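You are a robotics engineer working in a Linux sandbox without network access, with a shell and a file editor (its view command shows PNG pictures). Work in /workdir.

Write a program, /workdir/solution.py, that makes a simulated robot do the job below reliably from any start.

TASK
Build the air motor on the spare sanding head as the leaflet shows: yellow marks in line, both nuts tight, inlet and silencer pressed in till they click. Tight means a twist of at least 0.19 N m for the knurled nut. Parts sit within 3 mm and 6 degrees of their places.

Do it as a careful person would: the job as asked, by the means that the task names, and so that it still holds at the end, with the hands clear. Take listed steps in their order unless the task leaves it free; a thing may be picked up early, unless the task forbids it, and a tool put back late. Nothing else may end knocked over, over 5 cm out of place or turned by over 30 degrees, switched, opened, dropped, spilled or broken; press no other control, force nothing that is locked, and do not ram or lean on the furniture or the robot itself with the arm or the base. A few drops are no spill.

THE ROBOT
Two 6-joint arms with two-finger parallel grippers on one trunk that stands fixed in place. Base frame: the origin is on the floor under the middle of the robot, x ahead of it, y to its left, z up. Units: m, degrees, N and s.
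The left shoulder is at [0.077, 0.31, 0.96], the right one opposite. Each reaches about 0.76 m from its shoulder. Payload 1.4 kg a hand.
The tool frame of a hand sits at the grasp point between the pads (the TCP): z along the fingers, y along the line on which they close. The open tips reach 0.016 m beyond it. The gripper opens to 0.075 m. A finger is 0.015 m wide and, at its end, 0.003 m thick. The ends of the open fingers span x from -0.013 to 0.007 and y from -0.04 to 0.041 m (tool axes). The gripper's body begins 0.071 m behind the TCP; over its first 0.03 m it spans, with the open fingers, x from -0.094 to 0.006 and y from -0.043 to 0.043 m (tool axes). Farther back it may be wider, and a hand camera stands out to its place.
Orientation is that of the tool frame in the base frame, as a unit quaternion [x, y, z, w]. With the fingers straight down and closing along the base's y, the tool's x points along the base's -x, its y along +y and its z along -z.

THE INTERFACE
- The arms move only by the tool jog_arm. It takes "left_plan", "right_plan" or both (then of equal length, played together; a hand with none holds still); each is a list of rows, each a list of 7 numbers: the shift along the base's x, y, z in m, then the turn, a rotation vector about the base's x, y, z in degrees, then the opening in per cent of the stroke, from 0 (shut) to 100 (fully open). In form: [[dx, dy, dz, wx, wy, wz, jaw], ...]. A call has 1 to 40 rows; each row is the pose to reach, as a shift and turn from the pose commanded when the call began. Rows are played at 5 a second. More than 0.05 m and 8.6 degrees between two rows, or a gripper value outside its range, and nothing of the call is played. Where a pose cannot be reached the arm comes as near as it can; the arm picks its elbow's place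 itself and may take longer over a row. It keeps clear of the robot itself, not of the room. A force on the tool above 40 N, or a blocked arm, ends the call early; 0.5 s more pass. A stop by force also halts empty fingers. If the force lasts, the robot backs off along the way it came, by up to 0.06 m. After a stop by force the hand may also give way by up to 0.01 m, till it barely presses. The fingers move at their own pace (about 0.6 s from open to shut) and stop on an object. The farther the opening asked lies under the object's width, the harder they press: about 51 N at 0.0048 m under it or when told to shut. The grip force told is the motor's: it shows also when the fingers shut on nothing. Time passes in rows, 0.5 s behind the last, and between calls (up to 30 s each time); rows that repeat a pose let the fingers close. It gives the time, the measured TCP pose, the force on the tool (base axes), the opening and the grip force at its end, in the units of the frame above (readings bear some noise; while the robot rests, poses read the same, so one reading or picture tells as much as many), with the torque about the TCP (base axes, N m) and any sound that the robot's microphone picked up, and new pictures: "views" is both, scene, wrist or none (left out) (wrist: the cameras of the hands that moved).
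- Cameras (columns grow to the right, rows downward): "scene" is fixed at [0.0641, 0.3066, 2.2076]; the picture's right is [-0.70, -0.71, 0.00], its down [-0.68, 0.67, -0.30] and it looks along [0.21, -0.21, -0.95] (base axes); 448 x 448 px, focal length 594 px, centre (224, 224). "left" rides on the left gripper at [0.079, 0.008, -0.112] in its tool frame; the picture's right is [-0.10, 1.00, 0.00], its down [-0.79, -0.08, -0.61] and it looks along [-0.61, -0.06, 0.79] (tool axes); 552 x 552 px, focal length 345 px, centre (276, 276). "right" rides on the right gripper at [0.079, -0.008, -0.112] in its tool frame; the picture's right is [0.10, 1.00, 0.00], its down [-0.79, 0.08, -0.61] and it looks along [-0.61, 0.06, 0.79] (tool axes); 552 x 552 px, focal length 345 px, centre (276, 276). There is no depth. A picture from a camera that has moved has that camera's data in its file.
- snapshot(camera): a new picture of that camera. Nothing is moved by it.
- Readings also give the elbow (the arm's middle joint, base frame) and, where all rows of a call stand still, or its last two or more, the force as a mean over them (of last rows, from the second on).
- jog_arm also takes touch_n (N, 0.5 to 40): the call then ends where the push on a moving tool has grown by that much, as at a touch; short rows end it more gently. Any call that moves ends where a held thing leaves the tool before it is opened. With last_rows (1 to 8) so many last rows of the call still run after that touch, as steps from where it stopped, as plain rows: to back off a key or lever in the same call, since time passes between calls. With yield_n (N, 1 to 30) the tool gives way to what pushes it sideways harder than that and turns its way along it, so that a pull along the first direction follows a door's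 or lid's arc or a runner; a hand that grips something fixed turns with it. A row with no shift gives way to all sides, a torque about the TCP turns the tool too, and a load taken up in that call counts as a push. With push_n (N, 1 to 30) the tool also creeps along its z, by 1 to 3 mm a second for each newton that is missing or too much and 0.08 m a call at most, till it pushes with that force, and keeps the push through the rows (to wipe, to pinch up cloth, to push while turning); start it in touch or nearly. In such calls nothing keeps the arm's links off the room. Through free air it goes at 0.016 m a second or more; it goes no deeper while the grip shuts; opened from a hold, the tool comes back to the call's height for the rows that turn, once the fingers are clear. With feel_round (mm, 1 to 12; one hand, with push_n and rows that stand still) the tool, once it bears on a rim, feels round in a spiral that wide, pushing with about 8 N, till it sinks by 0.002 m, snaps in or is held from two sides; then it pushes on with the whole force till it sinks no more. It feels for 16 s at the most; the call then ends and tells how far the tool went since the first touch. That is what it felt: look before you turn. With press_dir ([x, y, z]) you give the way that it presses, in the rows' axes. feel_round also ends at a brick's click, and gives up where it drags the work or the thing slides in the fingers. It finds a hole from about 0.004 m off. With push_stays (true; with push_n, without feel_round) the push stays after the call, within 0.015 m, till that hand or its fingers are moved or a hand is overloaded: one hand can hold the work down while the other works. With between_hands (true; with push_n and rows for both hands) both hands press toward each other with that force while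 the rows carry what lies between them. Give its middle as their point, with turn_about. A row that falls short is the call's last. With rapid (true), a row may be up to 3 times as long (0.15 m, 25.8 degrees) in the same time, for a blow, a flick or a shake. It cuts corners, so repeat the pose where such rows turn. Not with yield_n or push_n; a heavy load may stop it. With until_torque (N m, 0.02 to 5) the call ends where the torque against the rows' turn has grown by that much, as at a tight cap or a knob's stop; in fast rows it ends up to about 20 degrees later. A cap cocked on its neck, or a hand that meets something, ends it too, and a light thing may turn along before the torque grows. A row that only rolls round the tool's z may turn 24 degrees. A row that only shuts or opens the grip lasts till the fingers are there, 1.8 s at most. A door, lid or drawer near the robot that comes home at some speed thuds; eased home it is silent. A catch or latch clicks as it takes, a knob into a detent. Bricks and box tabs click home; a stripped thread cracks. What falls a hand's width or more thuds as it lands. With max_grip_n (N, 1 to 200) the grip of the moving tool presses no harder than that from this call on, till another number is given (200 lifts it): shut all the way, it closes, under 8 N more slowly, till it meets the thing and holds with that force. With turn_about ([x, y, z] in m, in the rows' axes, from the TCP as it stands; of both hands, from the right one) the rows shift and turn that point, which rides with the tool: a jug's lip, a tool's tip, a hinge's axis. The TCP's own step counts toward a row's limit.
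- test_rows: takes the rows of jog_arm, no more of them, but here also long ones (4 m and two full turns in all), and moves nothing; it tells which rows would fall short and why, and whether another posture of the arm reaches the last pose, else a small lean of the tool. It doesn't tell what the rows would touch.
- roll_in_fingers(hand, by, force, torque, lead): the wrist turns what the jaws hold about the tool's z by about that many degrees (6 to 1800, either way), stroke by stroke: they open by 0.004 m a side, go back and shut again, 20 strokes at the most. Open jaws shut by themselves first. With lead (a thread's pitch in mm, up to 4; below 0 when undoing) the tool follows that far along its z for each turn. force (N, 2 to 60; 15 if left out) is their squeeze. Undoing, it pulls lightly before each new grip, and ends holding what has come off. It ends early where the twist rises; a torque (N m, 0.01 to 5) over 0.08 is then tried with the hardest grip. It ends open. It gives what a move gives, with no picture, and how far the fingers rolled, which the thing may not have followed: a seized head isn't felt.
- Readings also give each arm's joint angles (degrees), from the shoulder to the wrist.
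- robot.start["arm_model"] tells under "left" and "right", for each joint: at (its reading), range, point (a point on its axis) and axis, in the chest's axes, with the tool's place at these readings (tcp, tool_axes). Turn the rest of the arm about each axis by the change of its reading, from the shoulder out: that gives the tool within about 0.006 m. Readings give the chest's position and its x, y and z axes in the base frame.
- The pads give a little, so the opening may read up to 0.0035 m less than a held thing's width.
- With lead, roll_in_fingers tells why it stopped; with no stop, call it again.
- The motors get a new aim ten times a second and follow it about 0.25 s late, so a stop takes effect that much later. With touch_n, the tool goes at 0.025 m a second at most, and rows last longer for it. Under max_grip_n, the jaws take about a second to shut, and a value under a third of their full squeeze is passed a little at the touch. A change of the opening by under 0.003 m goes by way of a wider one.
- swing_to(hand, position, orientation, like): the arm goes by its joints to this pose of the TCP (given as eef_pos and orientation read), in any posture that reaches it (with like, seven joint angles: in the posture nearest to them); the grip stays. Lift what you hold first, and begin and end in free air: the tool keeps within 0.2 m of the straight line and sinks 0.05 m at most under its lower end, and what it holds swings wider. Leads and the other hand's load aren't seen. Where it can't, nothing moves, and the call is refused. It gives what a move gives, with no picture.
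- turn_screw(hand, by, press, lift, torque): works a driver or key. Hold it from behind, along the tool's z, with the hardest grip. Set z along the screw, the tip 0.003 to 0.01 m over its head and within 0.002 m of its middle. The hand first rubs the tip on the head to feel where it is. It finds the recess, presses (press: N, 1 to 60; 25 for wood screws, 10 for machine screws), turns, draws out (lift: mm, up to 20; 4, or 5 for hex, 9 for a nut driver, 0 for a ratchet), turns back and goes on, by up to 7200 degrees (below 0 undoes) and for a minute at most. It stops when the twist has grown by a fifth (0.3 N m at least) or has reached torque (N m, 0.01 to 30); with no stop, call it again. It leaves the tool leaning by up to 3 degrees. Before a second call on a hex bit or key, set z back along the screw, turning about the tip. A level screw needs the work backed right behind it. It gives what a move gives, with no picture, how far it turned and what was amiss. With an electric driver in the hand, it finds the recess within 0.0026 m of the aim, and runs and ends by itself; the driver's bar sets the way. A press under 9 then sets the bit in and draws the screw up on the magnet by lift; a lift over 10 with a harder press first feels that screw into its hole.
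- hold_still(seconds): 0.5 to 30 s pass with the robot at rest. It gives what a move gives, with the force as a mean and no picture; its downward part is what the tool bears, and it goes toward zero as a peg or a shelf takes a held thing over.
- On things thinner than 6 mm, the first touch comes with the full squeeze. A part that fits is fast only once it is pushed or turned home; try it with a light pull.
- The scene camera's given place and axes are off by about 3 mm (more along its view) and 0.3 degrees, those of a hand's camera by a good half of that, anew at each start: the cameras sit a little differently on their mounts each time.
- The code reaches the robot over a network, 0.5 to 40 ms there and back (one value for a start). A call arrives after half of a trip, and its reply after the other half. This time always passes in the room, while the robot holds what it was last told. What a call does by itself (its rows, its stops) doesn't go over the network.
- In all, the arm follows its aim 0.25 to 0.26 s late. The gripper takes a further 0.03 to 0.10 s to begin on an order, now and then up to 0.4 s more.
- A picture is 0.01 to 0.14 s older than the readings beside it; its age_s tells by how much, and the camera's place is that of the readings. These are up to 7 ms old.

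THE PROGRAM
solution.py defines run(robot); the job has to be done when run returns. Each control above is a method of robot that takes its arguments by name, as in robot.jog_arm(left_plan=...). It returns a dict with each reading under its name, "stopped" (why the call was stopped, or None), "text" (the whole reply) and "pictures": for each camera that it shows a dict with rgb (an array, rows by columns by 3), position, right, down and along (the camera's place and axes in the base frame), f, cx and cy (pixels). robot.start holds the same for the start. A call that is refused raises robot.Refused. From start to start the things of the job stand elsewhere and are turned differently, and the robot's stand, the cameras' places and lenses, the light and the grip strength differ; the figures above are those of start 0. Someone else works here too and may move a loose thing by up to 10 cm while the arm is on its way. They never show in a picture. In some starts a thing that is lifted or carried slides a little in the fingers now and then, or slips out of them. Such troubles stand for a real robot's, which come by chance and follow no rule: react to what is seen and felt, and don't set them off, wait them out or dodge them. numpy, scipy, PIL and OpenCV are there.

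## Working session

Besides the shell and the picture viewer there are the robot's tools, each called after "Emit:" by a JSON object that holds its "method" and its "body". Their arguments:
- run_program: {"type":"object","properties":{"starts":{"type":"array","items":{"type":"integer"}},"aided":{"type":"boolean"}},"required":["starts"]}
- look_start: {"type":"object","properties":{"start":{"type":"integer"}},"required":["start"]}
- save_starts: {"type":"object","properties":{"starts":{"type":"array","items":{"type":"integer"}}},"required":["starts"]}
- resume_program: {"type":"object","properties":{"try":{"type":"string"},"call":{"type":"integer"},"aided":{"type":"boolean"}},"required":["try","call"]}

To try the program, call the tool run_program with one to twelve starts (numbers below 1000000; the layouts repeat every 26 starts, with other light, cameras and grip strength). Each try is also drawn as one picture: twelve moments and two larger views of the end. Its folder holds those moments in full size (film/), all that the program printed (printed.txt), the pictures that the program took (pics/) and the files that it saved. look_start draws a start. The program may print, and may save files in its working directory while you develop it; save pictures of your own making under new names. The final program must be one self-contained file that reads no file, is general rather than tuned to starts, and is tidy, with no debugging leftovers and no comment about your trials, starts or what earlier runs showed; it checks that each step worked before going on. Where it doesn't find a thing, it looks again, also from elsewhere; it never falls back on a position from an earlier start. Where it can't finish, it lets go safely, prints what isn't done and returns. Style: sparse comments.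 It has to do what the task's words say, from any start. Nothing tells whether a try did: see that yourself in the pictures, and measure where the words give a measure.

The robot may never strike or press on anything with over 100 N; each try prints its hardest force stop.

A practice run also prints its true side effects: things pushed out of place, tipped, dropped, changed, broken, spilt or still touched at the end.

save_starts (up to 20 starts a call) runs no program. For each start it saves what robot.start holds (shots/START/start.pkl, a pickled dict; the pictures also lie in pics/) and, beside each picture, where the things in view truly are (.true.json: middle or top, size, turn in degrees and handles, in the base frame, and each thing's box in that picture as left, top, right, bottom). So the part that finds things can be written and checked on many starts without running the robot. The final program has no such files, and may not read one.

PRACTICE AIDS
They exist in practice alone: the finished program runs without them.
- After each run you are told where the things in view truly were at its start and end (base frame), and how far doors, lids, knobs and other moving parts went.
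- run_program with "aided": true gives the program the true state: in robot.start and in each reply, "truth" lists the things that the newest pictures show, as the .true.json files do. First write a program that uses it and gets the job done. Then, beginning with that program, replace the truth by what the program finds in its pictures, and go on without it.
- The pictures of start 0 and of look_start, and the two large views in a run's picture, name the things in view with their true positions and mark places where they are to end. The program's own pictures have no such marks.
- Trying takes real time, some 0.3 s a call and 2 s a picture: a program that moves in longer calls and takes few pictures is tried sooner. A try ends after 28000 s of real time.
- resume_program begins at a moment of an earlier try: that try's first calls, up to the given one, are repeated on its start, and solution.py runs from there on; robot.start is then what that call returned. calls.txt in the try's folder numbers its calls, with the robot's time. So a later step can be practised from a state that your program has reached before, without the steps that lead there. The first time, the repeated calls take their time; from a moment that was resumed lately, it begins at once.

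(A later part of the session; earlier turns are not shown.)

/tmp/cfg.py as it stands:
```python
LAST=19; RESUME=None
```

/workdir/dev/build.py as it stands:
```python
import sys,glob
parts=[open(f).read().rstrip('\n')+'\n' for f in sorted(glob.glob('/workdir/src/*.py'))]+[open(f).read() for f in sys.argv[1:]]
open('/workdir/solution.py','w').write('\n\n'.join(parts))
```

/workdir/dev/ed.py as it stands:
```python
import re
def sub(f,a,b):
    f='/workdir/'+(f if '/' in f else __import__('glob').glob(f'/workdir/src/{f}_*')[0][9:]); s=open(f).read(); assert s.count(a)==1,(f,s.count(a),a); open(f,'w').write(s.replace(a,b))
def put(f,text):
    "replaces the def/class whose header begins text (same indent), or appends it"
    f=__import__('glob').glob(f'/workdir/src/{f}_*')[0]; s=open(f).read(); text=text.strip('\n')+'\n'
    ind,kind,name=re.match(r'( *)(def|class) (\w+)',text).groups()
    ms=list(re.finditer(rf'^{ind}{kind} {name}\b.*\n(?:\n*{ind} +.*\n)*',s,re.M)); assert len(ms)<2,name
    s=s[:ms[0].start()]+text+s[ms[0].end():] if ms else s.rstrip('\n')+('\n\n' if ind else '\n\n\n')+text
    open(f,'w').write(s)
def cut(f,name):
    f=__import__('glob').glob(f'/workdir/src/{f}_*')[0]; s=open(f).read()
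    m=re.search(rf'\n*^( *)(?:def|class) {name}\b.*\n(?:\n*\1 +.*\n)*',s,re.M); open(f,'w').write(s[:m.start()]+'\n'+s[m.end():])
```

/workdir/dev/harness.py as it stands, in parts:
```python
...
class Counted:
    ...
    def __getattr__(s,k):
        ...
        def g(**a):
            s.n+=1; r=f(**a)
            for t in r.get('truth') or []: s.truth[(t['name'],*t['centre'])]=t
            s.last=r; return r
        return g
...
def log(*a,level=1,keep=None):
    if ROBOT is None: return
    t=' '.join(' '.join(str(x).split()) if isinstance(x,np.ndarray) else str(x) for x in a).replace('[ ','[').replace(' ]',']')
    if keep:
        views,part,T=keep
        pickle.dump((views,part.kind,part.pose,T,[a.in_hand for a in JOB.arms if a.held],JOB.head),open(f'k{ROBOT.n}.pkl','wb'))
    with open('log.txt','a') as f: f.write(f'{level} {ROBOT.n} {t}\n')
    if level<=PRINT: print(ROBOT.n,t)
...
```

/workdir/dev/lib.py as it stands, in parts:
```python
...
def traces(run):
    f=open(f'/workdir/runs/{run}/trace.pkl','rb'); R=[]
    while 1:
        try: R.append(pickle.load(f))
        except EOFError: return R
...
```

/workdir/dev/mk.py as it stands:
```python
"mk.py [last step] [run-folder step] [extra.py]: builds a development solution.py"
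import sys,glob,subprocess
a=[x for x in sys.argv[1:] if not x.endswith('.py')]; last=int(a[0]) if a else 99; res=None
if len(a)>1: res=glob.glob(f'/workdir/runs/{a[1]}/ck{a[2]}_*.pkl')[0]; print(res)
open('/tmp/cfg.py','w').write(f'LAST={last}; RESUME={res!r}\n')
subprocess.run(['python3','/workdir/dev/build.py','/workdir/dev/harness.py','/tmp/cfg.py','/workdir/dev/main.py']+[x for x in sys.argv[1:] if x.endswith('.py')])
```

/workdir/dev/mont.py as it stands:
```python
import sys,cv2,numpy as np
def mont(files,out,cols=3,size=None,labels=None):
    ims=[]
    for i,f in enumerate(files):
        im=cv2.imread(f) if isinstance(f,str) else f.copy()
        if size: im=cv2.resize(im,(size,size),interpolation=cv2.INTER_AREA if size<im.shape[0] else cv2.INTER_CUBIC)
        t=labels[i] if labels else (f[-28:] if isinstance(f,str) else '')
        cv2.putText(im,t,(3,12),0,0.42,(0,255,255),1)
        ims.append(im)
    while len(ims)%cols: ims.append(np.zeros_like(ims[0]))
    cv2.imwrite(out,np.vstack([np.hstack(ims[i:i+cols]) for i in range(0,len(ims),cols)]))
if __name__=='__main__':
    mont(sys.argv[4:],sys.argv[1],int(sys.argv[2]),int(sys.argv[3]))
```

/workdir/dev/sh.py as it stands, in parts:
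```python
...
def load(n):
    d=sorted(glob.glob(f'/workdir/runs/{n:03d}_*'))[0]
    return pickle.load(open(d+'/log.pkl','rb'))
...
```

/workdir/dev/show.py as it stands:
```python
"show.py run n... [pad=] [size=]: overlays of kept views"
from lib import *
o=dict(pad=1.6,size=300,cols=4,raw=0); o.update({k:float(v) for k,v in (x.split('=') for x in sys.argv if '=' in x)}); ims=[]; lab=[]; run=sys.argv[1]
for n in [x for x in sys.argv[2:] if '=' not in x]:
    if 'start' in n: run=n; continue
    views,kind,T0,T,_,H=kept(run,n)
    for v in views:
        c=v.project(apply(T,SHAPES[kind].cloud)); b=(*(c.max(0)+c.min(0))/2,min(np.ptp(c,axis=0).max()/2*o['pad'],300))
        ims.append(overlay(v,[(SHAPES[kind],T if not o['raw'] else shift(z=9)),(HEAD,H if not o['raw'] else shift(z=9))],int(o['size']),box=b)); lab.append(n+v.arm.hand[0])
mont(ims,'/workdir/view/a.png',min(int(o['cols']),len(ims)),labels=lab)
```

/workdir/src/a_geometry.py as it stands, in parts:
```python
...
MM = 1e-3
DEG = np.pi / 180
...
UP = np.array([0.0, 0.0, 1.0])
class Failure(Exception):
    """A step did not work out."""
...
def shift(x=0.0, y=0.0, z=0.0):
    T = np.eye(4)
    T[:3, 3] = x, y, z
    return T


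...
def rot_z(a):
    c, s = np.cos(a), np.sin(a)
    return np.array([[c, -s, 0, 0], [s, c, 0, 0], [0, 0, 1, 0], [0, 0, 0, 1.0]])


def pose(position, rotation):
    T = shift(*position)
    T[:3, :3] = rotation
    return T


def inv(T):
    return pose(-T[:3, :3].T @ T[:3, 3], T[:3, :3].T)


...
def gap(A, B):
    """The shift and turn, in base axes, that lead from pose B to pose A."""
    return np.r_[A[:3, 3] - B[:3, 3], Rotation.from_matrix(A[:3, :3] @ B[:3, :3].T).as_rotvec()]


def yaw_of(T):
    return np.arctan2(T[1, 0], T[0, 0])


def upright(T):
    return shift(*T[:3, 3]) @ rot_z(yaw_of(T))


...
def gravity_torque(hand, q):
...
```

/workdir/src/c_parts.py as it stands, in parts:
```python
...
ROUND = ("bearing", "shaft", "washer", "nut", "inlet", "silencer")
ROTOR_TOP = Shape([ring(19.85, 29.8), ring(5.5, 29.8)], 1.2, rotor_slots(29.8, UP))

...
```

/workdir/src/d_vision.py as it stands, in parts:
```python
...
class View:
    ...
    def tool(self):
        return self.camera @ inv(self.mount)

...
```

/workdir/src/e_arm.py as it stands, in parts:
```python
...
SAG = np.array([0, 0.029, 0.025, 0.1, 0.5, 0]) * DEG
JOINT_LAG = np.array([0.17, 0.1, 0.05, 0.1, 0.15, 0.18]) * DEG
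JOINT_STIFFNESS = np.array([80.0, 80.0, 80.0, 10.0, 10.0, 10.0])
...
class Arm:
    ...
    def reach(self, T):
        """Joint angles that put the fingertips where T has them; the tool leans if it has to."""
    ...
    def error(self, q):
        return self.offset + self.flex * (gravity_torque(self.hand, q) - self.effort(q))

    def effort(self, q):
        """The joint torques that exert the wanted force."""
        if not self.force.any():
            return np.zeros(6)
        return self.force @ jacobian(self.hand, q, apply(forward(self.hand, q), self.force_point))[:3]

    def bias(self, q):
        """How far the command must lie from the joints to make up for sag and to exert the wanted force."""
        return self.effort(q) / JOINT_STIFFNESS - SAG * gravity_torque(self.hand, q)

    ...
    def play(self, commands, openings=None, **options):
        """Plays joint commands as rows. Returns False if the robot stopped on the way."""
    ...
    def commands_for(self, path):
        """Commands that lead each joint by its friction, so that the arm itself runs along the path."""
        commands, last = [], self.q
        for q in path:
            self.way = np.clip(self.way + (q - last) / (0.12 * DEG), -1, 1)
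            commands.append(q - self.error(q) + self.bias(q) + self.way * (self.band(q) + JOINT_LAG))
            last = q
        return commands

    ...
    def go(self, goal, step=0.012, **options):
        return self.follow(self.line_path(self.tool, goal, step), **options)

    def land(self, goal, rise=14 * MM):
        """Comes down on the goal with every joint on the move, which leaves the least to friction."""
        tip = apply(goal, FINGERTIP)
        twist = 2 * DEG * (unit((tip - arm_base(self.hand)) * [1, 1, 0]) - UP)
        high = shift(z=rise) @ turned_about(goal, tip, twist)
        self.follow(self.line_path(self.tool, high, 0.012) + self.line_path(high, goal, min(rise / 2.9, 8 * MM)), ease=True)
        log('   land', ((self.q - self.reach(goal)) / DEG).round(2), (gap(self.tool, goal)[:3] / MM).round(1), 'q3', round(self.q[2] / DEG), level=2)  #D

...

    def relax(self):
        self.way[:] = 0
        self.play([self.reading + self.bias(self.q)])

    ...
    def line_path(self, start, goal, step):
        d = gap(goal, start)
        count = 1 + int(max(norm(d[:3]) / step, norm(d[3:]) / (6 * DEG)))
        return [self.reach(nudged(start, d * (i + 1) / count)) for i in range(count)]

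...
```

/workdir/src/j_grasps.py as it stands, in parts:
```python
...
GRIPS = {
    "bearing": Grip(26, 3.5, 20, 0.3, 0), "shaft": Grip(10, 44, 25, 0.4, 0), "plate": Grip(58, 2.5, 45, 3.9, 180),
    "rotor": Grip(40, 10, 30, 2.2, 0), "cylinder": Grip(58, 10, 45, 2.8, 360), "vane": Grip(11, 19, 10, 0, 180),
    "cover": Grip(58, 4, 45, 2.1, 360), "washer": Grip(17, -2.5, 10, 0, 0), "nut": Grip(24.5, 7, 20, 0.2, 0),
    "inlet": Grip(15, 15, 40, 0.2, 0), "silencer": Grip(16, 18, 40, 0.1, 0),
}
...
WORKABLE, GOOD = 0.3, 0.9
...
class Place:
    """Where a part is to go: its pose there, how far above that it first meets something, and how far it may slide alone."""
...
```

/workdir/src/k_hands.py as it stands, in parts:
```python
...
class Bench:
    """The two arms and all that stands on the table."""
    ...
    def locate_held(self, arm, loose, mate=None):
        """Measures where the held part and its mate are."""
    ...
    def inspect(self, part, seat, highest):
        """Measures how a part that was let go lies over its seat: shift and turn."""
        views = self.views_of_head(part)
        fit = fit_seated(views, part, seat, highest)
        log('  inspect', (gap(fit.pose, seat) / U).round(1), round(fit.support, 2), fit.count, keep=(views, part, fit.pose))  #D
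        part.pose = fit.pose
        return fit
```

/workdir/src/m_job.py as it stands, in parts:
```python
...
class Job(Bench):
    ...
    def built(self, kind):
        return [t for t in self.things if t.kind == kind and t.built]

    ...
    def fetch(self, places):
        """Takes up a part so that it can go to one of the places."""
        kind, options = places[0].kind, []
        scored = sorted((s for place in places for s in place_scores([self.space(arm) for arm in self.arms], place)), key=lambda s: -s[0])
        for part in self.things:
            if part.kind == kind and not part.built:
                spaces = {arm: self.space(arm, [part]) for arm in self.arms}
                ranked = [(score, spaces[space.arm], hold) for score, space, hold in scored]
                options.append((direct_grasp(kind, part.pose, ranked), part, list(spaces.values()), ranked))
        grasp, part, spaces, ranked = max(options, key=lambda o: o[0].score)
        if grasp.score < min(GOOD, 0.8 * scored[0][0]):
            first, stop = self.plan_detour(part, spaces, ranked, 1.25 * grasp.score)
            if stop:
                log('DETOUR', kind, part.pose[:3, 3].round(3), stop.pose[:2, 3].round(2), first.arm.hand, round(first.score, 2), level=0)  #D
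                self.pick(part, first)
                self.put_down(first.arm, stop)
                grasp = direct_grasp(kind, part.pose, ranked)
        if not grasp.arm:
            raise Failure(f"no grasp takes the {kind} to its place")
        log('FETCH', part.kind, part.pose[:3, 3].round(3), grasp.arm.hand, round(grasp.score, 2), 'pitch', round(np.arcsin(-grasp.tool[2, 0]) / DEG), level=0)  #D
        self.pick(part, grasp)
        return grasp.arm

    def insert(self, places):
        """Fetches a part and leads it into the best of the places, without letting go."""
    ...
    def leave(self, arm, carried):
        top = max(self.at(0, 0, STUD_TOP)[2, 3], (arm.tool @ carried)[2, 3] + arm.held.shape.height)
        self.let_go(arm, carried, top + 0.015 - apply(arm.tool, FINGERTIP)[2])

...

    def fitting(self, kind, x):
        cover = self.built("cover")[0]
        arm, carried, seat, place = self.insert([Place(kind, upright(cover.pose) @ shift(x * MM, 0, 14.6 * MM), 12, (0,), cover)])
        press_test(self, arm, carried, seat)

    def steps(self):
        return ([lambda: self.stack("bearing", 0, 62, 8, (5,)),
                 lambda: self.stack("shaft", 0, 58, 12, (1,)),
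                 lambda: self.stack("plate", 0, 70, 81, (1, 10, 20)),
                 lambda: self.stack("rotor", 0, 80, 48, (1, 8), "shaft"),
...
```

```bash
cd /workdir/dev
python3 - <<'E'
from ed import *
sub('m',"if grasp.score < min(GOOD, 0.8 * scored[0][0]):","if grasp.score < min(WORKABLE if kind in TIPPY else GOOD, 0.8 * scored[0][0]):")
sub('c','ROTOR_TOP =','TIPPY = ("shaft", "vane", "inlet", "silencer")\nROTOR_TOP =')
put('m','''
    def fitting(self, kind, x):
        cover = self.built("cover")[0]
        arm, carried, seat, place = self.insert([Place(kind, upright(cover.pose) @ shift(x * MM, 0, 15 * MM), 12, (0,), cover)])
        part = arm.held
        self.leave(arm, carried)
        self.inspect(part, seat @ shift(z=2 * MM), place.entry)
        part.built = True
''')
sub('dev/harness.py',"            s.last=r; return r","            [log(l,level=0) for l in r['text'].split('\\n') if l.startswith('heard')]\n            s.last=r; return r")
E
ls ../runs/020_start15/ck*; python3 mk.py 15 020_start15 5
```

```text
../runs/020_start15/ck0_68.pkl
../runs/020_start15/ck1_98.pkl
../runs/020_start15/ck2_134.pkl
../runs/020_start15/ck3_171.pkl
../runs/020_start15/ck4_206.pkl
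../runs/020_start15/ck5_256.pkl
/workdir/runs/020_start15/ck5_256.pkl
```

Emit:
{"method": "resume_program", "body": {"try": "020_start15", "call": 256, "aided": true}}

```text
start 15: the program ran to its end; ended at 615 s after 308 calls; force stops 0; side effects: am vane0 is still touched; picture: runs/021_start15/film.png
truly, at the start (base frame, m): ball bearing middle [0.44, 0.323, 0.744], turned -78.0 degrees; ball bearing middle [0.389, -0.302, 0.744], turned -44.0 degrees; motor shaft middle [0.626, 0.251, 0.781], turned -100.0 degrees; end plate middle [0.529, 0.136, 0.745], turned -86.0 degrees; end plate middle [0.506, -0.254, 0.745], turned -163.0 degrees; rotor middle [0.289, 0.087, 0.755], turned -82.0 degrees; motor cylinder middle [0.392, 0.231, 0.755], turned 106.0 degrees; vane middle [0.532, 0.317, 0.761], turned -100.0 degrees; vane middle [0.564, 0.311, 0.761], turned -100.0 degrees; vane middle [0.595, 0.306, 0.761], turned -100.0 degrees; vane middle [0.627, 0.301, 0.761], turned -100.0 degrees; vane middle [0.658, 0.296, 0.761], turned -100.0 degrees; motor cover middle [0.332, -0.1, 0.754], turned -41.0 degrees; washer middle [0.464, -0.339, 0.757], turned -94.0 degrees; washer middle [0.461, -0.382, 0.757], turned -94.0 degrees; knurled nut middle [0.375, -0.229, 0.749], turned -125.0 degrees
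truly, at the end (base frame, m): ball bearing middle [0.389, -0.302, 0.744], turned -44.0 degrees; motor shaft middle [0.489, -0.051, 0.833], turned -113.0 degrees; end plate middle [0.529, 0.136, 0.745], turned -86.0 degrees; end plate middle [0.49, -0.051, 0.815], turned -90.0 degrees; rotor middle [0.489, -0.051, 0.835], turned -137.0 degrees; motor cylinder middle [0.49, -0.051, 0.835], turned -90.0 degrees; vane middle [0.492, -0.068, 0.874], turned -63.0 degrees; vane middle [0.508, -0.049, 0.835], turned -173.0 degrees; vane middle [0.492, -0.036, 0.835], turned -100.0 degrees; vane middle [0.479, -0.061, 0.835], turned -136.0 degrees; vane middle [0.657, 0.296, 0.761], turned -99.0 degrees; motor cover middle [0.332, -0.1, 0.754], turned -41.0 degrees; washer middle [0.464, -0.339, 0.757], turned -94.0 degrees; washer middle [0.461, -0.382, 0.757], turned -94.0 degrees; knurled nut middle [0.375, -0.229, 0.749], turned -125.0 degrees; knurled nut middle [0.368, -0.425, 0.749], turned 63.0 degrees
step 8 564     carried, entry = self.engage(arm, entry, min(6 * MM, place.entry - drop), place.mate)
                     ~~~~~~~~~~~^^^^^^^^^^^^^^^^^^^^^^^^^^^^^^^^^^^^^^^^^^^^^^^^^^^^^^^^^
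  File "solution.py", line 1546, in engage
    raise Failure(f"the {part.kind} did not go in")
sol.Failure: the vane did not go in

real 315 cpu 21
```

```bash
cd /workdir/dev; ./lg 021_start15 0 999 2 | grep -v -e land -e relocate | cut -c1-90 | awk 'NR<95 || NR>135' | head -150
```

```text
256 FETCH vane [.622 .301 .745] left .88 pitch 50
260 pick miss [2.6 -2.2 -1.8] [-.3 .5 .1]
264 width 9.7 23.5
270 held [-.4 .2 -1.3 0 -.8 .3] .94 68
270 mate [0 -.1 0 0 -.1 1.5] .79 326
270 engage [1.2 -1. -11.3 -.7 1. 1.5] aside 4.44 
273 held [.4 0 -.3 .1 .5 0] .67 70
273 mate [.1 0 .3 0 0 -.9] .77 348
273 engage [.5 .3 -4.7 -.1 -.5 -.8] aside 1.52 
282 held [.6 0 -1. .2 1. .1] .75 62
282 mate [-.3 .1 -.1 0 -.1 .3] .69 300
282 engage [.7 1. -3.3 .5 -1.2 -.4] aside 1.59 
290 held [1.2 0 -1.5 .2 .1 .1] .84 66
290 mate [.2 -.1 -.1 0 0 -.8] .78 289
290 engage [1.1 1.2 -4. .6 -1. -1.1] aside 2.19 
293 held [-.3 .1 .2 0 -.4 .1] .81 59
293 mate [.1 .1 -.2 0 .1 -1.3] .78 184
293 engage [.6 -.6 -6.3 -.4 .1 -.8] aside 2.47 
299 held [.2 .1 -.3 .1 .3 .1] .82 63
299 mate [0 0 .1 0 0 1.3] .79 215
299 engage [.3 .6 -3.1 -.1 0 .5] aside .98 
303 held [-.7 -.1 1.1 .2 -1.5 .1] .93 85
303 mate [-.1 -.1 .1 0 -.1 -1.4] .69 303
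303 engage [-2.8 .2 -3.7 -.3 1.7 -.8] aside 3.07 
306 held [.6 .1 -1. .1 1. .2] .76 59
306 mate [.3 0 0 0 -.1 1.8] .79 334
306 engage [1.3 1.7 -9.3 .3 -.8 2.1] aside 3.25 
309 held [0 -.2 -.1 .1 -.3 -.1] .86 65
309 mate [-.1 0 0 0 -.1 -.7] .77 268
309 engage [-.4 -.3 -4. .4 0 -.6] aside .9 
319 held [.1 .1 0 0 -.1 .1] .92 72
319 mate [-.1 -.1 .1 0 -.1 0] .76 277
319 engage [-.6 1.3 -4.3 .6 0 -.3] aside .59 
330 held [0 -.1 .1 .1 .1 -.1] .95 43
330 mate [.2 .2 -.1 .1 0 .3] .76 233
330 engage [.7 -.2 6. 0 -.7 0] aside .89 sunk
330 turn rotor -42 .6
336 inspect [.1 -.2 .7 .5 .3 .4] .72 31
336 FETCH vane [.56 .31 .747] left 1.5 pitch 35
340 pick miss [1.9 -.4 -1.2] [-.1 .5 0]
343 width 9.9 27.4
349 held [-1.6 -.2 -2.1 .4 -2.8 -.1] .85 84
349 mate [-.1 0 -.1 .1 0 3.3] .71 153
349 engage [1.4 1.8 -9.4 2.6 .7 3.6] aside 3.1 
352 held [.7 .4 -.6 -.3 .8 .2] .81 78
352 mate [-.1 -.1 0 0 0 -.3] .71 130
352 engage [2.1 -.1 -4.7 -.3 -.6 -.1] aside 3.33 
359 held [.1 0 -.1 -.1 .4 0] .83 76
359 mate [0 -.1 0 .1 0 1.] .74 123
359 engage [-2.4 -.4 -5.8 -.8 .2 .5] aside 1.83 
364 held [0 -.1 .2 .1 .3 0] .78 78
364 mate [.1 0 -.1 0 0 .7] .81 105
364 engage [-.3 1.3 -3.4 -.7 -.7 1.5] aside .96 
367 held [.1 .2 -.2 -.2 .1 .2] .82 79
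367 mate [.1 0 0 0 0 -1.4] .65 136
367 engage [2.7 -1.5 -3.1 -.4 -.1 -1.4] aside 4.3 
374 held [.1 -.1 0 .2 .1 -.1] .84 78
374 mate [-.1 -.1 0 0 0 1.1] .7 133
374 engage [-1.4 .8 -5.3 .2 .5 -.3] aside .56 
379 held [.3 0 0 0 .5 0] .78 46
379 mate [0 .1 0 0 0 -.3] .7 101
379 engage [1.1 -.8 5.2 -.9 -.9 -.5] aside .23 sunk
379 turn rotor -30 .14
385 inspect [-.2 .4 0 -.8 -.5 -.3] .66 36
385 FETCH vane [.589 .305 .746] left .87 pitch 50
389 pick miss [1.5 -1.7 -.5] [.2 .4 -.6]
393 width 9.5 28.1
399 held [1.1 .3 -2.7 .3 -2. .2] .88 74
399 mate [.1 .3 .2 0 0 3.8] .75 231
399 engage [1.4 1.3 -9.8 .6 2. 4.1] aside 4.04 
402 held [.3 .1 .1 0 .4 .1] .89 65
402 mate [.1 -.1 0 0 .1 3.2] .74 300
402 engage [-3.5 2.2 -5.5 .7 .2 3.4] aside 4.36 
405 held [-.3 0 0 .1 -.3 0] .88 68
405 mate [-.3 .1 0 0 0 -1.1] .77 291
405 engage [0 2.1 -3.9 .4 .3 -.8] aside 1.62 
411 held [-.2 0 .1 .1 -.3 0] .86 70
411 mate [-.2 .1 0 0 0 .7] .78 312
411 engage [-.7 .6 -3.8 .3 .7 -.3] aside .18 
414 held [.5 .1 -.3 -.1 .7 0] .98 40
414 mate [-.3 0 0 0 0 -.9] .79 265
414 engage [.4 -.7 4.8 -.5 -.7 -1.3] aside .56 sunk
415 slide [-.8 1.9 -2.5 .4 .2 -.3] 0
415 turn rotor -6 .23
421 inspect [-.1 -.3 -.4 .8 -.1 -.1] .5 0
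421 FETCH vane [.527 .315 .747] left .58 pitch 55
425 pick miss [.6 -.9 -.3] [.4 -.2 -.5]
430 width 9.8 27.5
436 held [-.5 .5 -1.2 -.1 -.5 .3] .72 72
436 mate [-.5 .3 -.1 0 0 5.6] .78 281
436 engage [1.6 1.3 -9.9 -.4 .7 5.4] aside 3.9 
439 held [-.3 0 .3 .1 -.5 .1] .7 70
439 mate [-.3 0 .2 .1 -.1 -.8] .78 360
439 engage [-.8 1.3 -3.9 0 .5 -.6] aside .71 
544 engage [1.2 -2.8 .9 -1.4 -.1 .4] aside 2.79 
547 held [.2 0 -.2 0 .2 -.1] .82 69
547 mate [0 .2 .1 .1 -.1 -.1] .58 394
547 engage [-1.3 1.2 -13.4 1.2 1.5 -.1] aside .9 
550 held [0 0 .1 0 -.1 0] .76 71
550 mate [.3 .1 .2 0 .1 -14.9] .33 367
550 engage [.8 -.6 -4.3 .3 .9 -.1] aside 2.03 
560 held [0 0 .1 0 -.1 0] .7 70
560 mate [0 -.2 -.4 0 .1 0] .55 363
560 engage [-1.6 .5 -2.8 .9 1.4 -.3] aside 1.56 
563 held [-.3 0 .4 .1 -.6 -.1] .75 76
563 mate [.2 .1 .3 0 -.1 .3] .56 396
563 engage [-1.6 1.2 -13.7 1.1 2. .2] aside .9 
564 Traceback (most recent call last):
```

```bash
cd /workdir/dev; ./lg 021_start15 439 544 2 | grep -e engage -e mate | paste - - | cut -c1-130; python3 show.py 021_start15 409 411 439 2>&1 | tail -1; ls ../runs/021_start15/k4[3-9]*
```

```text
439 mate [-.3 0 .2 .1 -.1 -.8] .78 360	439 engage [-.8 1.3 -3.9 0 .5 -.6] aside .71 
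449 mate [-.1 .1 .1 .1 .1 2.2] .79 381	449 engage [-1.5 2.8 -9. .8 1.3 1.6] aside 1.35 
452 mate [-.1 -.1 .1 .1 .1 -.9] .8 373	452 engage [-.6 .8 -7.1 0 .7 -.8] aside .5 
462 mate [-.1 .1 .4 .2 0 .7] .8 388	462 engage [-1.9 1. -5.9 0 1.1 0] aside 1.57 
472 mate [0 0 -.3 .1 0 -.4] .56 330	472 engage [-.5 .1 .8 0 .8 -.2] aside .79 
475 mate [0 .1 .1 .1 -.1 .2] .8 381	475 engage [-.9 1.1 -10.7 .3 .9 .2] aside .72 
485 mate [-.1 .1 .1 .2 -.1 .4] .79 381	485 engage [-2.3 1.5 -8.3 .2 1.6 .5] aside 1.6 
488 mate [-.1 0 0 .1 0 0] .77 372	488 engage [1.2 .7 -7.1 -.1 0 .1] aside 2.61 
498 mate [-.1 .1 0 .1 0 .4] .8 371	498 engage [-.4 .4 -5.7 0 .2 .5] aside .63 
508 mate [0 -.1 0 0 .1 -.4] .71 327	508 engage [2.4 -3.4 .7 -1.1 -.8 0] aside 4.11 
511 mate [.1 -.1 0 0 0 -.4] .78 359	511 engage [2.5 -2.4 -5. .3 .2 -.5] aside 4.88 
514 mate [0 -.1 .4 .1 0 .4] .79 389	514 engage [-.6 -.1 -10 -.4 .6 .3] aside 1.77 
524 mate [-.1 -.1 -.2 0 0 -.4] .61 382	524 engage [-1. .7 -4.1 -.3 .6 0] aside .61 
534 mate [-.1 0 -.2 0 0 .1] .57 364	534 engage [-.8 -.8 -3.5 -.6 .8 .2] aside 1.49 
544 mate [-.2 -.1 .2 0 .1 .1] .72 344	544 engage [1.2 -2.8 .9 -1.4 -.1 .4] aside 2.79 
FileNotFoundError: [Errno 2] No such file or directory: '/workdir/runs/021_start15/k409.pkl'
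../runs/021_start15/k436.pkl
../runs/021_start15/k439.pkl
../runs/021_start15/k449.pkl
../runs/021_start15/k452.pkl
../runs/021_start15/k462.pkl
../runs/021_start15/k472.pkl
../runs/021_start15/k475.pkl
../runs/021_start15/k485.pkl
../runs/021_start15/k488.pkl
../runs/021_start15/k498.pkl
```

```bash
cd /workdir/dev; grep -n -i -e dither -e decay -e '\*\*k' -e '(-1)' e*.py g*.py | cut -c1-220; echo; cat e5.py | cut -c1-200
```

```text
e2.py:10:    def dith(rep=1): go([S*a*(-1)**i for i,a in enumerate(np.linspace(2.5,0,16)) for k in range(rep)],'dith%d'%rep)
e5.py:6:    def both(f,tag,**k):
e5.py:12:            a.note(r); log.append(dict(h=h,tag=tag,before=before[h],cmds=cmds[h],reading=a.reading,pos=np.array(r[h+'_eef_pos']),t=r['time_s'],**k))

import pickle,time
def run(robot):
    arms={h:Arm(robot,h) for h in SIDE}; log=[]; rng=np.random.default_rng(0)
    for h,a in arms.items():
        a.offset*=0; a.swing(inverse(h,shift(.5,.25*SIDE[h],.95)@rot_y(-25*DEG)@DOWN))
    def both(f,tag,**k):
        plan={}; before={h:(a.reading.copy(),a.command.copy(),np.array(a.reply[h+'_eef_pos'])) for h,a in arms.items()}; cmds={}
        for h,a in arms.items():
            cmds[h]=f(a); o=forward(h,a.command); plan[h+'_plan']=[(np.r_[gap(forward(h,c),o)/[1,1,1,DEG,DEG,DEG],100]).tolist() for c in cmds[h]]; a.command=cmds[h][-1]
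        r=robot.jog_arm(**plan)
        for h,a in arms.items():
            a.note(r); log.append(dict(h=h,tag=tag,before=before[h],cmds=cmds[h],reading=a.reading,pos=np.array(r[h+'_eef_pos']),t=r['time_s'],**k))
    D=DEAD_BAND; sg=np.array([1,1,1,-1,1,1])
    for name,prof in dict(fast=[-2,-2,1,1],ramp=[-2,-2,.0,.33,.66,1,1],ease=[-2,-2,.3,.7,.9,1,1]).items():
        for i in range(9):
            d=rng.uniform(-.4,.4,6)*DEG
            if i==0: c={h:a.reading.copy() for h,a in arms.items()}
            both(lambda a:[c[a.hand]+d+sg*D*p for p in prof],name)
    both(lambda a:[a.reading.copy()]*2,'centre')
    for n in (1,2,6):
      for js in ([0,1,3],[4,2],[5,3]):
        for A in {1:[.9,1.1,1.3,1.5,1.7,1.9,2.2],2:[.9,1.1,1.3,1.5,1.7],6:[.7,.9,1.1,1.3]}[n]:
            m=np.zeros(6); m[js]=1; m[0]*=2
            for s in (1,1,-1,-1): both(lambda a:[a.reading+s*m*A*D]*n+[a.reading.copy()],'pulse',n=n,js=js,A=A,s=s)
    pickle.dump(log,open('fr.pkl','wb'))
```

```bash
cd /workdir/dev; cat e2.py | cut -c1-260; for d in ../runs/00[1-9]*; do grep -l dith $d/printed.txt; done; grep -h dith ../runs/00*/printed.txt | cut -c1-200 | head -20
```

```text
def run(robot):
    np.set_printoptions(suppress=True,linewidth=200)
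    b=Bot(robot); h='left'
    b.movej('right',[.25,-.4,1.0],D)
    b.movej(h,[.48,.15,.92],ry(-.3)@D)
    u0=ik(h,*b.cmd[h]); S=np.array([.5,.8,-.8,1,.8,.8])
    def go(us,tag):
        r=b.play(h,[fk(h,u0+rad(u)) for u in us],tag=tag)
        b.log[-1]['u']=np.array(us); b.log[-1]['u0']=u0
    def dith(rep=1): go([S*a*(-1)**i for i,a in enumerate(np.linspace(2.5,0,16)) for k in range(rep)],'dith%d'%rep)
    for st in (4,-4):
      for rep in (1,2):
        go([S*st]*2,'off'); dith(rep)
    for j in (0,2,3,4):
        e=np.eye(6)[j]
        dith()
        for a in np.array((.4,.8,1.0,1.2,1.4,1.6,1.8,2.0,2.4))*(.5 if j==0 else 1):
            for sg in (1,-1): go([e*a*sg,e*0],'pulse%d'%j)
        dith()
        for a in (.3,.5,.7):
            for sg in (1,-1): go([e*a*sg*(.5 if j==0 else 1)]*20+[e*0],'creep%d'%j)
    for d in (0,0,0,.1,.2,.3,.4):
        go([S*(d-a) for a in (2,4,4,3,2,1,0,0)],'reapp')
    rng=np.random.default_rng(1)
    H=np.array([.49,0,.79])
    b.movej(h,[.4,.2,1.0],ry(-.3)@D)
    for h in('left','right'):
        n=0
        while n<28:
            R=rz(rad(rng.uniform(-130,130)))@ry(-rad(rng.uniform(-15,40)))@rx(rad(rng.uniform(-20,20)))@D
            d=R@[-np.sin(.33),rng.uniform(-.15,.15),np.cos(.33)]
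            p=H-d*rng.uniform(.25,.36)-R@CAMP[h]
            q=ik(h,p,R)
            if p[2]<.93 or q is None: continue
            q0=ik(h,*b.cmd[h],False)
            if min(fk(h,q0+(q-q0)*t)[0][2] for t in np.linspace(0,1,20))<.925: continue
            b.movej(h,p,R); b.play(h,[(p,R)],views='wrist',tag='cal'); n+=1
        b.movej(h,[.25,.35*SG[h],1.0],D)
    b.save()
../runs/007_start0/printed.txt
../runs/007_start26/printed.txt
    go([a*(-1)**i for i,a in enumerate(np.linspace(2.5,0,16)) for k in range(rep)],'dith%d'%rep)
    go([a*(-1)**i for i,a in enumerate(np.linspace(2.5,0,16)) for k in range(rep)],'dith%d'%rep)grep: ../runs/002_start1/printed.txt: No such file or directory
```

```bash
cd /workdir/dev; ls ../runs/008*/ | head -20; python3 -c "
import pickle,glob,numpy as np
np.set_printoptions(suppress=True,linewidth=200)
for f in glob.glob('../runs/00[89]*/log.pkl'):
  L=pickle.load(open(f,'rb'))
  for e in L:
    if e.get('tag','').startswith(('dith','off')):
      r=e.get('reply') or e.get('r') or e
      j=np.array(r['left_joint angles']); print(f[8:20],e['tag'],j,np.degrees(e['u0']).round(2))
"
```

```text
../runs/008_start0/:
calls.txt
film
film.png
log.pkl
pics
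printed.txt
solution.py

../runs/008_start26/:
calls.txt
film
film.png
log.pkl
pics
printed.txt
solution.py
008_start26/ off [18.4 35.8  0.  71.2 59.8 97.9 21.7] [-19.97  33.82  73.67  56.3    5.79  19.14]
008_start26/ dith1 [20.2 34.8  0.  73.8 56.5 96.  19.4] [-19.97  33.82  73.67  56.3    5.79  19.14]
008_start26/ off [18.3 35.6  0.  71.6 59.  97.9 21.4] [-19.97  33.82  73.67  56.3    5.79  19.14]
008_start26/ dith2 [20.1 34.2  0.  73.5 56.8 95.9 19.4] [-19.97  33.82  73.67  56.3    5.79  19.14]
008_start26/ off [21.7 31.8  0.  76.9 53.  93.5 16.8] [-19.97  33.82  73.67  56.3    5.79  19.14]
008_start26/ dith1 [19.9 33.6  0.  73.5 56.4 95.8 19.1] [-19.97  33.82  73.67  56.3    5.79  19.14]
008_start26/ off [22.  31.9  0.  76.8 53.  93.3 16.8] [-19.97  33.82  73.67  56.3    5.79  19.14]
008_start26/ dith2 [20.  33.8  0.  73.4 56.5 95.8 19. ] [-19.97  33.82  73.67  56.3    5.79  19.14]
008_start26/ dith1 [19.9 34.   0.  73.8 56.5 95.9 19. ] [-19.97  33.82  73.67  56.3    5.79  19.14]
008_start26/ dith1 [20.  33.9  0.  74.1 56.4 95.8 19.2] [-19.97  33.82  73.67  56.3    5.79  19.14]
008_start26/ dith1 [19.9 33.9  0.  74.1 56.2 95.9 19.2] [-19.97  33.82  73.67  56.3    5.79  19.14]
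008_start26/ dith1 [20.  34.   0.  73.9 56.2 96.  19.2] [-19.97  33.82  73.67  56.3    5.79  19.14]
008_start26/ dith1 [20.1 34.1  0.  73.5 56.5 95.9 19.2] [-19.97  33.82  73.67  56.3    5.79  19.14]
008_start26/ dith1 [20.1 34.1  0.  73.7 56.4 95.8 19.2] [-19.97  33.82  73.67  56.3    5.79  19.14]
008_start26/ dith1 [19.9 34.   0.  74.1 56.1 95.7 19. ] [-19.97  33.82  73.67  56.3    5.79  19.14]
008_start26/ dith1 [19.9 34.   0.  73.6 56.5 95.8 19.1] [-19.97  33.82  73.67  56.3    5.79  19.14]
008_start0/l off [18.5 35.5  0.  72.5 59.  98.3 21.6] [-19.97  33.82  73.67  56.3    5.79  19.14]
008_start0/l dith1 [20.1 34.6  0.  74.3 56.3 96.  19.4] [-19.97  33.82  73.67  56.3    5.79  19.14]
008_start0/l off [18.3 35.7  0.  71.4 59.4 98.1 21.5] [-19.97  33.82  73.67  56.3    5.79  19.14]
008_start0/l dith2 [20.  33.9  0.  74.3 56.1 95.8 19. ] [-19.97  33.82  73.67  56.3    5.79  19.14]
008_start0/l off [22.  32.5  0.  76.1 53.3 93.6 16.9] [-19.97  33.82  73.67  56.3    5.79  19.14]
008_start0/l dith1 [20.  33.2  0.  74.2 56.1 95.8 19.1] [-19.97  33.82  73.67  56.3    5.79  19.14]
008_start0/l off [21.8 32.4  0.  76.1 53.3 93.3 16.7] [-19.97  33.82  73.67  56.3    5.79  19.14]
008_start0/l dith2 [20.1 34.   0.  74.5 56.1 95.8 19.3] [-19.97  33.82  73.67  56.3    5.79  19.14]
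008_start0/l dith1 [20.  34.   0.  74.3 56.1 95.9 19.1] [-19.97  33.82  73.67  56.3    5.79  19.14]
008_start0/l dith1 [19.9 34.   0.  74.1 56.1 95.9 19. ] [-19.97  33.82  73.67  56.3    5.79  19.14]
008_start0/l dith1 [20.  33.9  0.  73.9 56.5 95.9 19.2] [-19.97  33.82  73.67  56.3    5.79  19.14]
008_start0/l dith1 [20.  33.9  0.  73.8 56.4 95.8 19.1] [-19.97  33.82  73.67  56.3    5.79  19.14]
008_start0/l dith1 [19.9 33.9  0.  74.  56.2 95.8 19. ] [-19.97  33.82  73.67  56.3    5.79  19.14]
008_start0/l dith1 [20.1 34.   0.  73.5 56.5 95.9 19.1] [-19.97  33.82  73.67  56.3    5.79  19.14]
008_start0/l dith1 [20.  33.9  0.  74.2 56.1 95.8 19.1] [-19.97  33.82  73.67  56.3    5.79  19.14]
008_start0/l dith1 [19.9 33.9  0.  74.1 56.3 95.8 19.1] [-19.97  33.82  73.67  56.3    5.79  19.14]
```

```bash
cd /workdir/dev; python3 - <<'E'
from ed import *
sub('e',"JOINT_LAG =","FLEX = np.array([0.02, 0.02, 0.03, 0.35, 0.5, 0.35]) * DEG\nJOINT_LAG =")
sub('e',"self.flex * (gravity_torque(self.hand, q) - self.effort(q))","self.flex * gravity_torque(self.hand, q) - FLEX * self.effort(q)")
sub('e',"    def relax(self):",'''    def rub(self, goal, radius, push):
        """Comes down on the goal and circles round it under a light push, so that a part finds its hole."""
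        commands, weight = self.commands_for(self.line_path(self.tool, goal, 2 * MM)), self.force
        self.force = weight - push * UP
        radii = radius * np.interp(np.arange(32), (0, 20, 28, 31), (0.3, 1, 0.6, 0))
        commands += self.commands_for([self.reach(shift(r * np.cos(0.9 * k), r * np.sin(0.9 * k)) @ goal) for k, r in enumerate(radii)])
        self.way[:] = 0
        self.play(commands[:1] + commands + [self.resting_command(self.reach(goal))])
        self.force = weight

    def resting_command(self, q):
        return q - self.error(q) + self.bias(q)

    def relax(self):''')
sub('e',"commands.append(q - self.error(q) + self.bias(q) + self.way","commands.append(self.resting_command(q) + self.way")
E
cat > x2.py <<'E'
def engage(self,arm,goal,depth,mate):
    part=arm.held; on_mate=inv(mate.pose)@goal if mate else None
    carried=self.locate_held(arm,True,mate)
    for F,R in [(1,2.5),(1,4),(2,2.5),(2,4),(2,7),(3.5,4),(3.5,8)]*2:
        if mate: goal=upright(mate.pose@on_mate)
        if not GRIPS[part.kind].symmetry: goal=goal@rot_z(yaw_of(inv(goal)@part.pose))
        arm.land(shift(z=5*MM)@goal@inv(carried)); m0=gap(goal,arm.tool@carried)
        arm.rub(goal@inv(carried),R*MM,F); m1=gap(goal,arm.tool@carried); h=arm.in_hand; y=yaw_of(mate.pose) if mate else 0
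        carried=self.locate_held(arm,False,mate)
        if mate: goal=upright(mate.pose@on_mate)
        log(F,R,(m0/U).round(1)[:3],(m1/U).round(1)[:3],(gap(goal,part.pose)/U).round(1),'slip',(gap(arm.in_hand,h)/U).round(1)[[0,2,4]],round((yaw_of(mate.pose)-y)/DEG) if mate else '',level=-1)
        arm.go(shift(z=6*MM)@goal@inv(carried),.004)
    raise Failure('done')
Bench.engage=engage
E
python3 mk.py 15 021_start15 8 x2.py
```

```text
/workdir/runs/021_start15/ck8_421.pkl
```

Emit:
{"method": "resume_program", "body": {"try": "021_start15", "call": 421, "aided": true}}

```text
start 15: the program ran to its end; ended at 675 s after 84 calls; force stops 0; side effects: am vane0 is still touched; picture: runs/022_start15/film.png
truly, at the start (base frame, m): ball bearing middle [0.44, 0.323, 0.744], turned -78.0 degrees; ball bearing middle [0.389, -0.302, 0.744], turned -44.0 degrees; motor shaft middle [0.626, 0.251, 0.781], turned -100.0 degrees; end plate middle [0.529, 0.136, 0.745], turned -86.0 degrees; end plate middle [0.506, -0.254, 0.745], turned -163.0 degrees; rotor middle [0.289, 0.087, 0.755], turned -82.0 degrees; motor cylinder middle [0.392, 0.231, 0.755], turned 106.0 degrees; vane middle [0.532, 0.317, 0.761], turned -100.0 degrees; vane middle [0.564, 0.311, 0.761], turned -100.0 degrees; vane middle [0.595, 0.306, 0.761], turned -100.0 degrees; vane middle [0.627, 0.301, 0.761], turned -100.0 degrees; vane middle [0.658, 0.296, 0.761], turned -100.0 degrees; motor cover middle [0.332, -0.1, 0.754], turned -41.0 degrees; washer middle [0.464, -0.339, 0.757], turned -94.0 degrees; washer middle [0.461, -0.382, 0.757], turned -94.0 degrees; knurled nut middle [0.375, -0.229, 0.749], turned -125.0 degrees
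truly, at the end (base frame, m): ball bearing middle [0.389, -0.302, 0.744], turned -44.0 degrees; motor shaft middle [0.489, -0.052, 0.833], turned -108.0 degrees; end plate middle [0.529, 0.136, 0.745], turned -86.0 degrees; end plate middle [0.49, -0.051, 0.815], turned -90.0 degrees; rotor middle [0.489, -0.051, 0.835], turned -138.0 degrees; motor cylinder middle [0.49, -0.052, 0.835], turned -90.0 degrees; vane middle [0.491, -0.068, 0.871], turned -67.0 degrees; vane middle [0.492, -0.036, 0.835], turned -102.0 degrees; vane middle [0.478, -0.061, 0.835], turned -139.0 degrees; vane middle [0.657, 0.296, 0.761], turned -99.0 degrees; motor cover middle [0.332, -0.1, 0.754], turned -41.0 degrees; washer middle [0.464, -0.339, 0.757], turned -94.0 degrees; washer middle [0.461, -0.382, 0.757], turned -94.0 degrees; knurled nut middle [0.375, -0.229, 0.749], turned -125.0 degrees; knurled nut middle [0.368, -0.425, 0.749], turned 63.0 degrees; air inlet middle [0.496, -0.466, 0.762], turned -17.0 degrees
437 1 2.5 [-0.6 -0.3 -6.6] [0.9 -1.3 5.3] [-0.1 -2.9 6.1 -0.6 -0.4 -2.2] slip [0.2 0.1 0.] -2
442 1 4 [0.4 -0.5 -7.1] [0.1 0.7 0.9] [0.5 1.8 0.9 0.1 -0.2 1.7] slip [0.3 -0.3 0.4] 2
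447 2 2.5 [-0.8 2.4 -7.7] [0.3 0.8 0.8] [1.3 1.6 0.9 0. -0.5 1.1] slip [0.1 -0.2 0.2] 1
452 2 4 [0.3 -0.6 -5.5] [1.6 -0.3 12.9] [-2.5 -2.2 12.8 0.1 -1.2 -12.5] slip [-0.1 0. -0.] -12
457 2 7 [-0.5 -1.2 -5.2] [0.2 -0.3 0.4] [3. 2.1 0.7 0.2 0.3 8.9] slip [-0. 0.1 -0.1] 9
462 3.5 4 [0.4 -0.9 -4.7] [1.1 -0.2 17.1] [0.3 -1.6 17. 0.3 -1.6 0.3] slip [-0. -0. -0.] 0
467 3.5 8 [-0.6 -0.4 -5.3] [0. -1.8 18.5] [1.2 -0.9 18.3 0.7 -1.5 1.8] slip [0. 0. 0.] 2
472 1 2.5 [0.8 0.1 -4.7] [-0.4 -1.3 8.2] [0.5 -1.1 8.2 0.1 -0.5 1.6] slip [-0. 0.1 -0.1] 2
478 1 4 [-3. 0.1 -12.5] [0.8 -1. 3.5] [0.2 -2. 3.5 0.3 -0.3 0.3] slip [-0.1 0.1 -0.1] 1
484 2 2.5 [-2.1 1.9 -17.1] [0.5 -0.5 0.9] [-0. -0.4 0.8 -0. 0.1 -3.6] slip [-0.3 0.4 -0.4] -4
489 2 4 [0.1 -0.1 -6.8] [0.2 -0. 0.6] [-0.9 -0.6 0.9 -0.3 0.5 -0.2] slip [-0.4 0.5 -0.6] 0
494 2 7 [-0.9 0.7 -6.8] [2.3 -2.3 -0.5] [3.3 -1. -0.3 -0.4 0.3 6.5] slip [-0.5 0.4 -0.8] 7
499 3.5 4 [-1.2 1.1 -4.8] [1.8 2.3 1.4] [0.8 0.2 0.8 1.3 0.8 -1.6] slip [-0.1 0.3 -0.3] -2
504 3.5 8 [-2.2 2.1 -12.1] [0.1 -0. 1.] [-0.3 -0.5 0.8 0.1 0. -4.3] slip [-0.1 -0.1 0.] -4
step 8 505     carried, entry = self.engage(arm, entry, min(6 * MM, place.entry - drop), place.mate)
                     ~~~~~~~~~~~^^^^^^^^^^^^^^^^^^^^^^^^^^^^^^^^^^^^^^^^^^^^^^^^^^^^^^^^^
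  File "solution.py", line 1896, in engage
    raise Failure('done')
sol.Failure: done

real 392 cpu 8
```

```bash
cd /workdir/dev; ./lg 022_start15 478 510 2 | grep -e held -e mate; python3 show.py 022_start15 447 489 504 pad=2.2 size=330 cols=3
```

```text
478 held [-.1 -.1 .1 .1 -.1 -.2] .67 49
478 mate [0 -.3 .1 .1 0 .5] .49 322
484 held [-.3 0 .4 0 -.4 -.1] .77 57
484 mate [-.1 0 0 0 0 -3.8] .53 324
489 held [-.4 0 .5 .1 -.6 -.1] .82 57
489 mate [-.1 -.1 0 .1 -.1 -.3] .53 322
494 held [-.5 0 .4 0 -.8 -.1] .74 76
494 mate [-.1 .3 .3 .1 .1 6.5] .55 315
499 held [-.1 0 .3 .1 -.3 -.1] .81 55
499 mate [0 -.3 0 .1 .1 -1.8] .54 311
504 held [-.1 -.1 -.1 .1 0 -.1] .82 53
504 mate [-.2 0 0 .1 0 -4.4] .55 319
```

View /workdir/view/a.png

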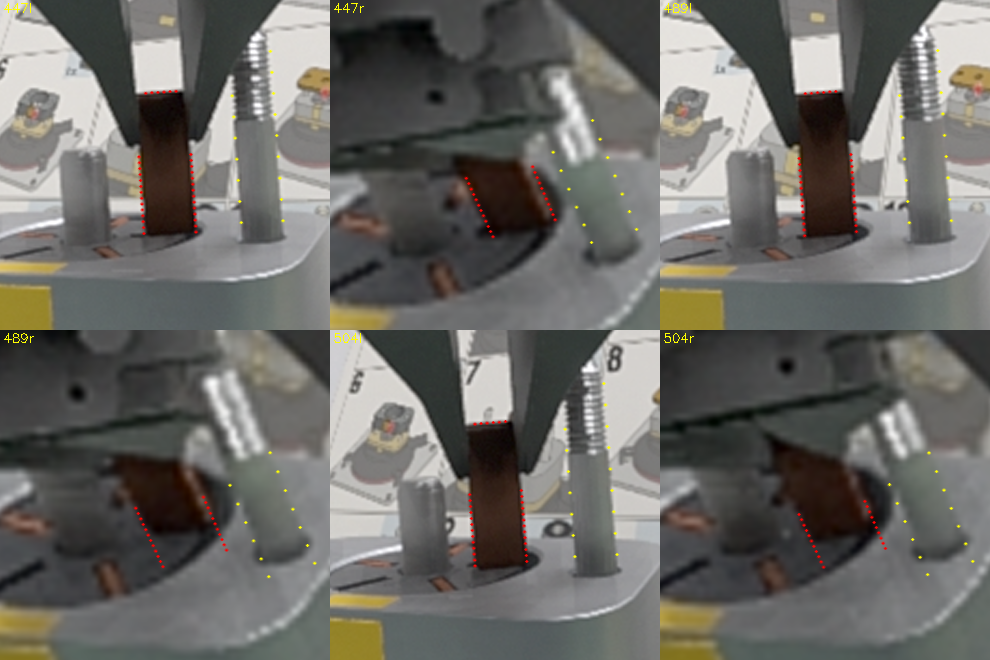

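```bash
cd /workdir/dev; ./lg 022_start15 430 510 3 | grep 'camera r'; python3 -c "
from lib import *
for r in traces('022_start15'):
  if 465<r['n']<486: print(r['n'],r['by'],r['reply']['right_joint angles'],r['reply']['right_force'])
"; python3 show.py 022_start15 489 pad=30 size=500
```

```text
433 camera r [.6 -.3 .7 -.1 -.2 .1] .86 163 2
437 camera r [.9 .7 1.7 -.1 -.3 .3] .77 136 3
442 camera r [1.2 1.2 2.3 0 -.3 .2] .82 133 1
447 camera r [1.5 1.7 3.1 .1 -.4 .1] .77 128 0
452 camera r [2.5 -.7 2. 0 -.3 -.1] .53 136 0
457 camera r [1.6 2.7 4.1 .1 -.5 .2] .77 151 0
462 camera r [1.8 2.9 4.4 .1 -.5 .2] .8 118 0
467 camera r [2.6 .4 3. 0 -.4 0] .49 128 0
472 camera r [1.6 3.6 4.8 .2 -.5 .3] .72 121 0
478 camera r [-2.6 2.5 -.9 .1 .2 .2] .54 154 0
484 camera r [-2.2 2.6 -.2 .1 .1 .2] .47 154 0
489 camera r [-2.1 2.7 -.2 .1 .1 .2] .46 155 0
494 camera r [-2.8 2.9 -1. .1 .2 .3] .49 158 0
499 camera r [-2.8 3.3 -.5 .1 .2 .3] .53 154 0
504 camera r [-2.7 3.3 -.3 .1 .2 .3] .45 156 0
468 follow [-2.8, -4.7, 0.0, 104.5, 74.1, 91.3, 2.5] [1.5, 0.0, 0.4]
469 follow [-2.8, -4.7, 0.0, 104.5, 74.1, 91.3, 2.5] [0.8, -0.4, -0.6]
470 rub [-2.8, -4.8, 0.0, 104.5, 74.1, 91.3, 2.6] [0.1, -0.5, 0.6]
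473 follow [-2.8, -4.8, 0.0, 104.5, 74.1, 91.3, 2.6] [0.2, -0.3, -0.3]
474 follow [-2.8, -4.8, 0.0, 104.5, 74.1, 91.3, 2.6] [1.0, 0.3, -1.1]
475 rub [-2.8, -4.8, 0.0, 104.5, 74.1, 91.4, 2.6] [0.5, -0.1, -0.6]
476 rub [-2.8, -4.8, 0.0, 104.5, 74.1, 91.4, 2.6] [0.6, 0.3, -0.5]
479 follow [-2.8, -4.8, 0.0, 104.5, 74.1, 91.4, 2.6] [0.1, 0.1, 0.4]
480 follow [-2.8, -4.8, 0.0, 104.6, 74.1, 91.4, 2.6] [0.8, -0.2, -0.2]
481 rub [-2.8, -4.9, 0.0, 104.6, 74.2, 91.4, 2.6] [0.8, -0.5, 0.7]
482 rub [-2.8, -4.9, 0.0, 104.6, 74.2, 91.4, 2.6] [0.9, 0.6, -0.4]
485 follow [-2.8, -4.9, 0.0, 104.6, 74.2, 91.4, 2.6] [1.6, -0.5, -0.4]
```

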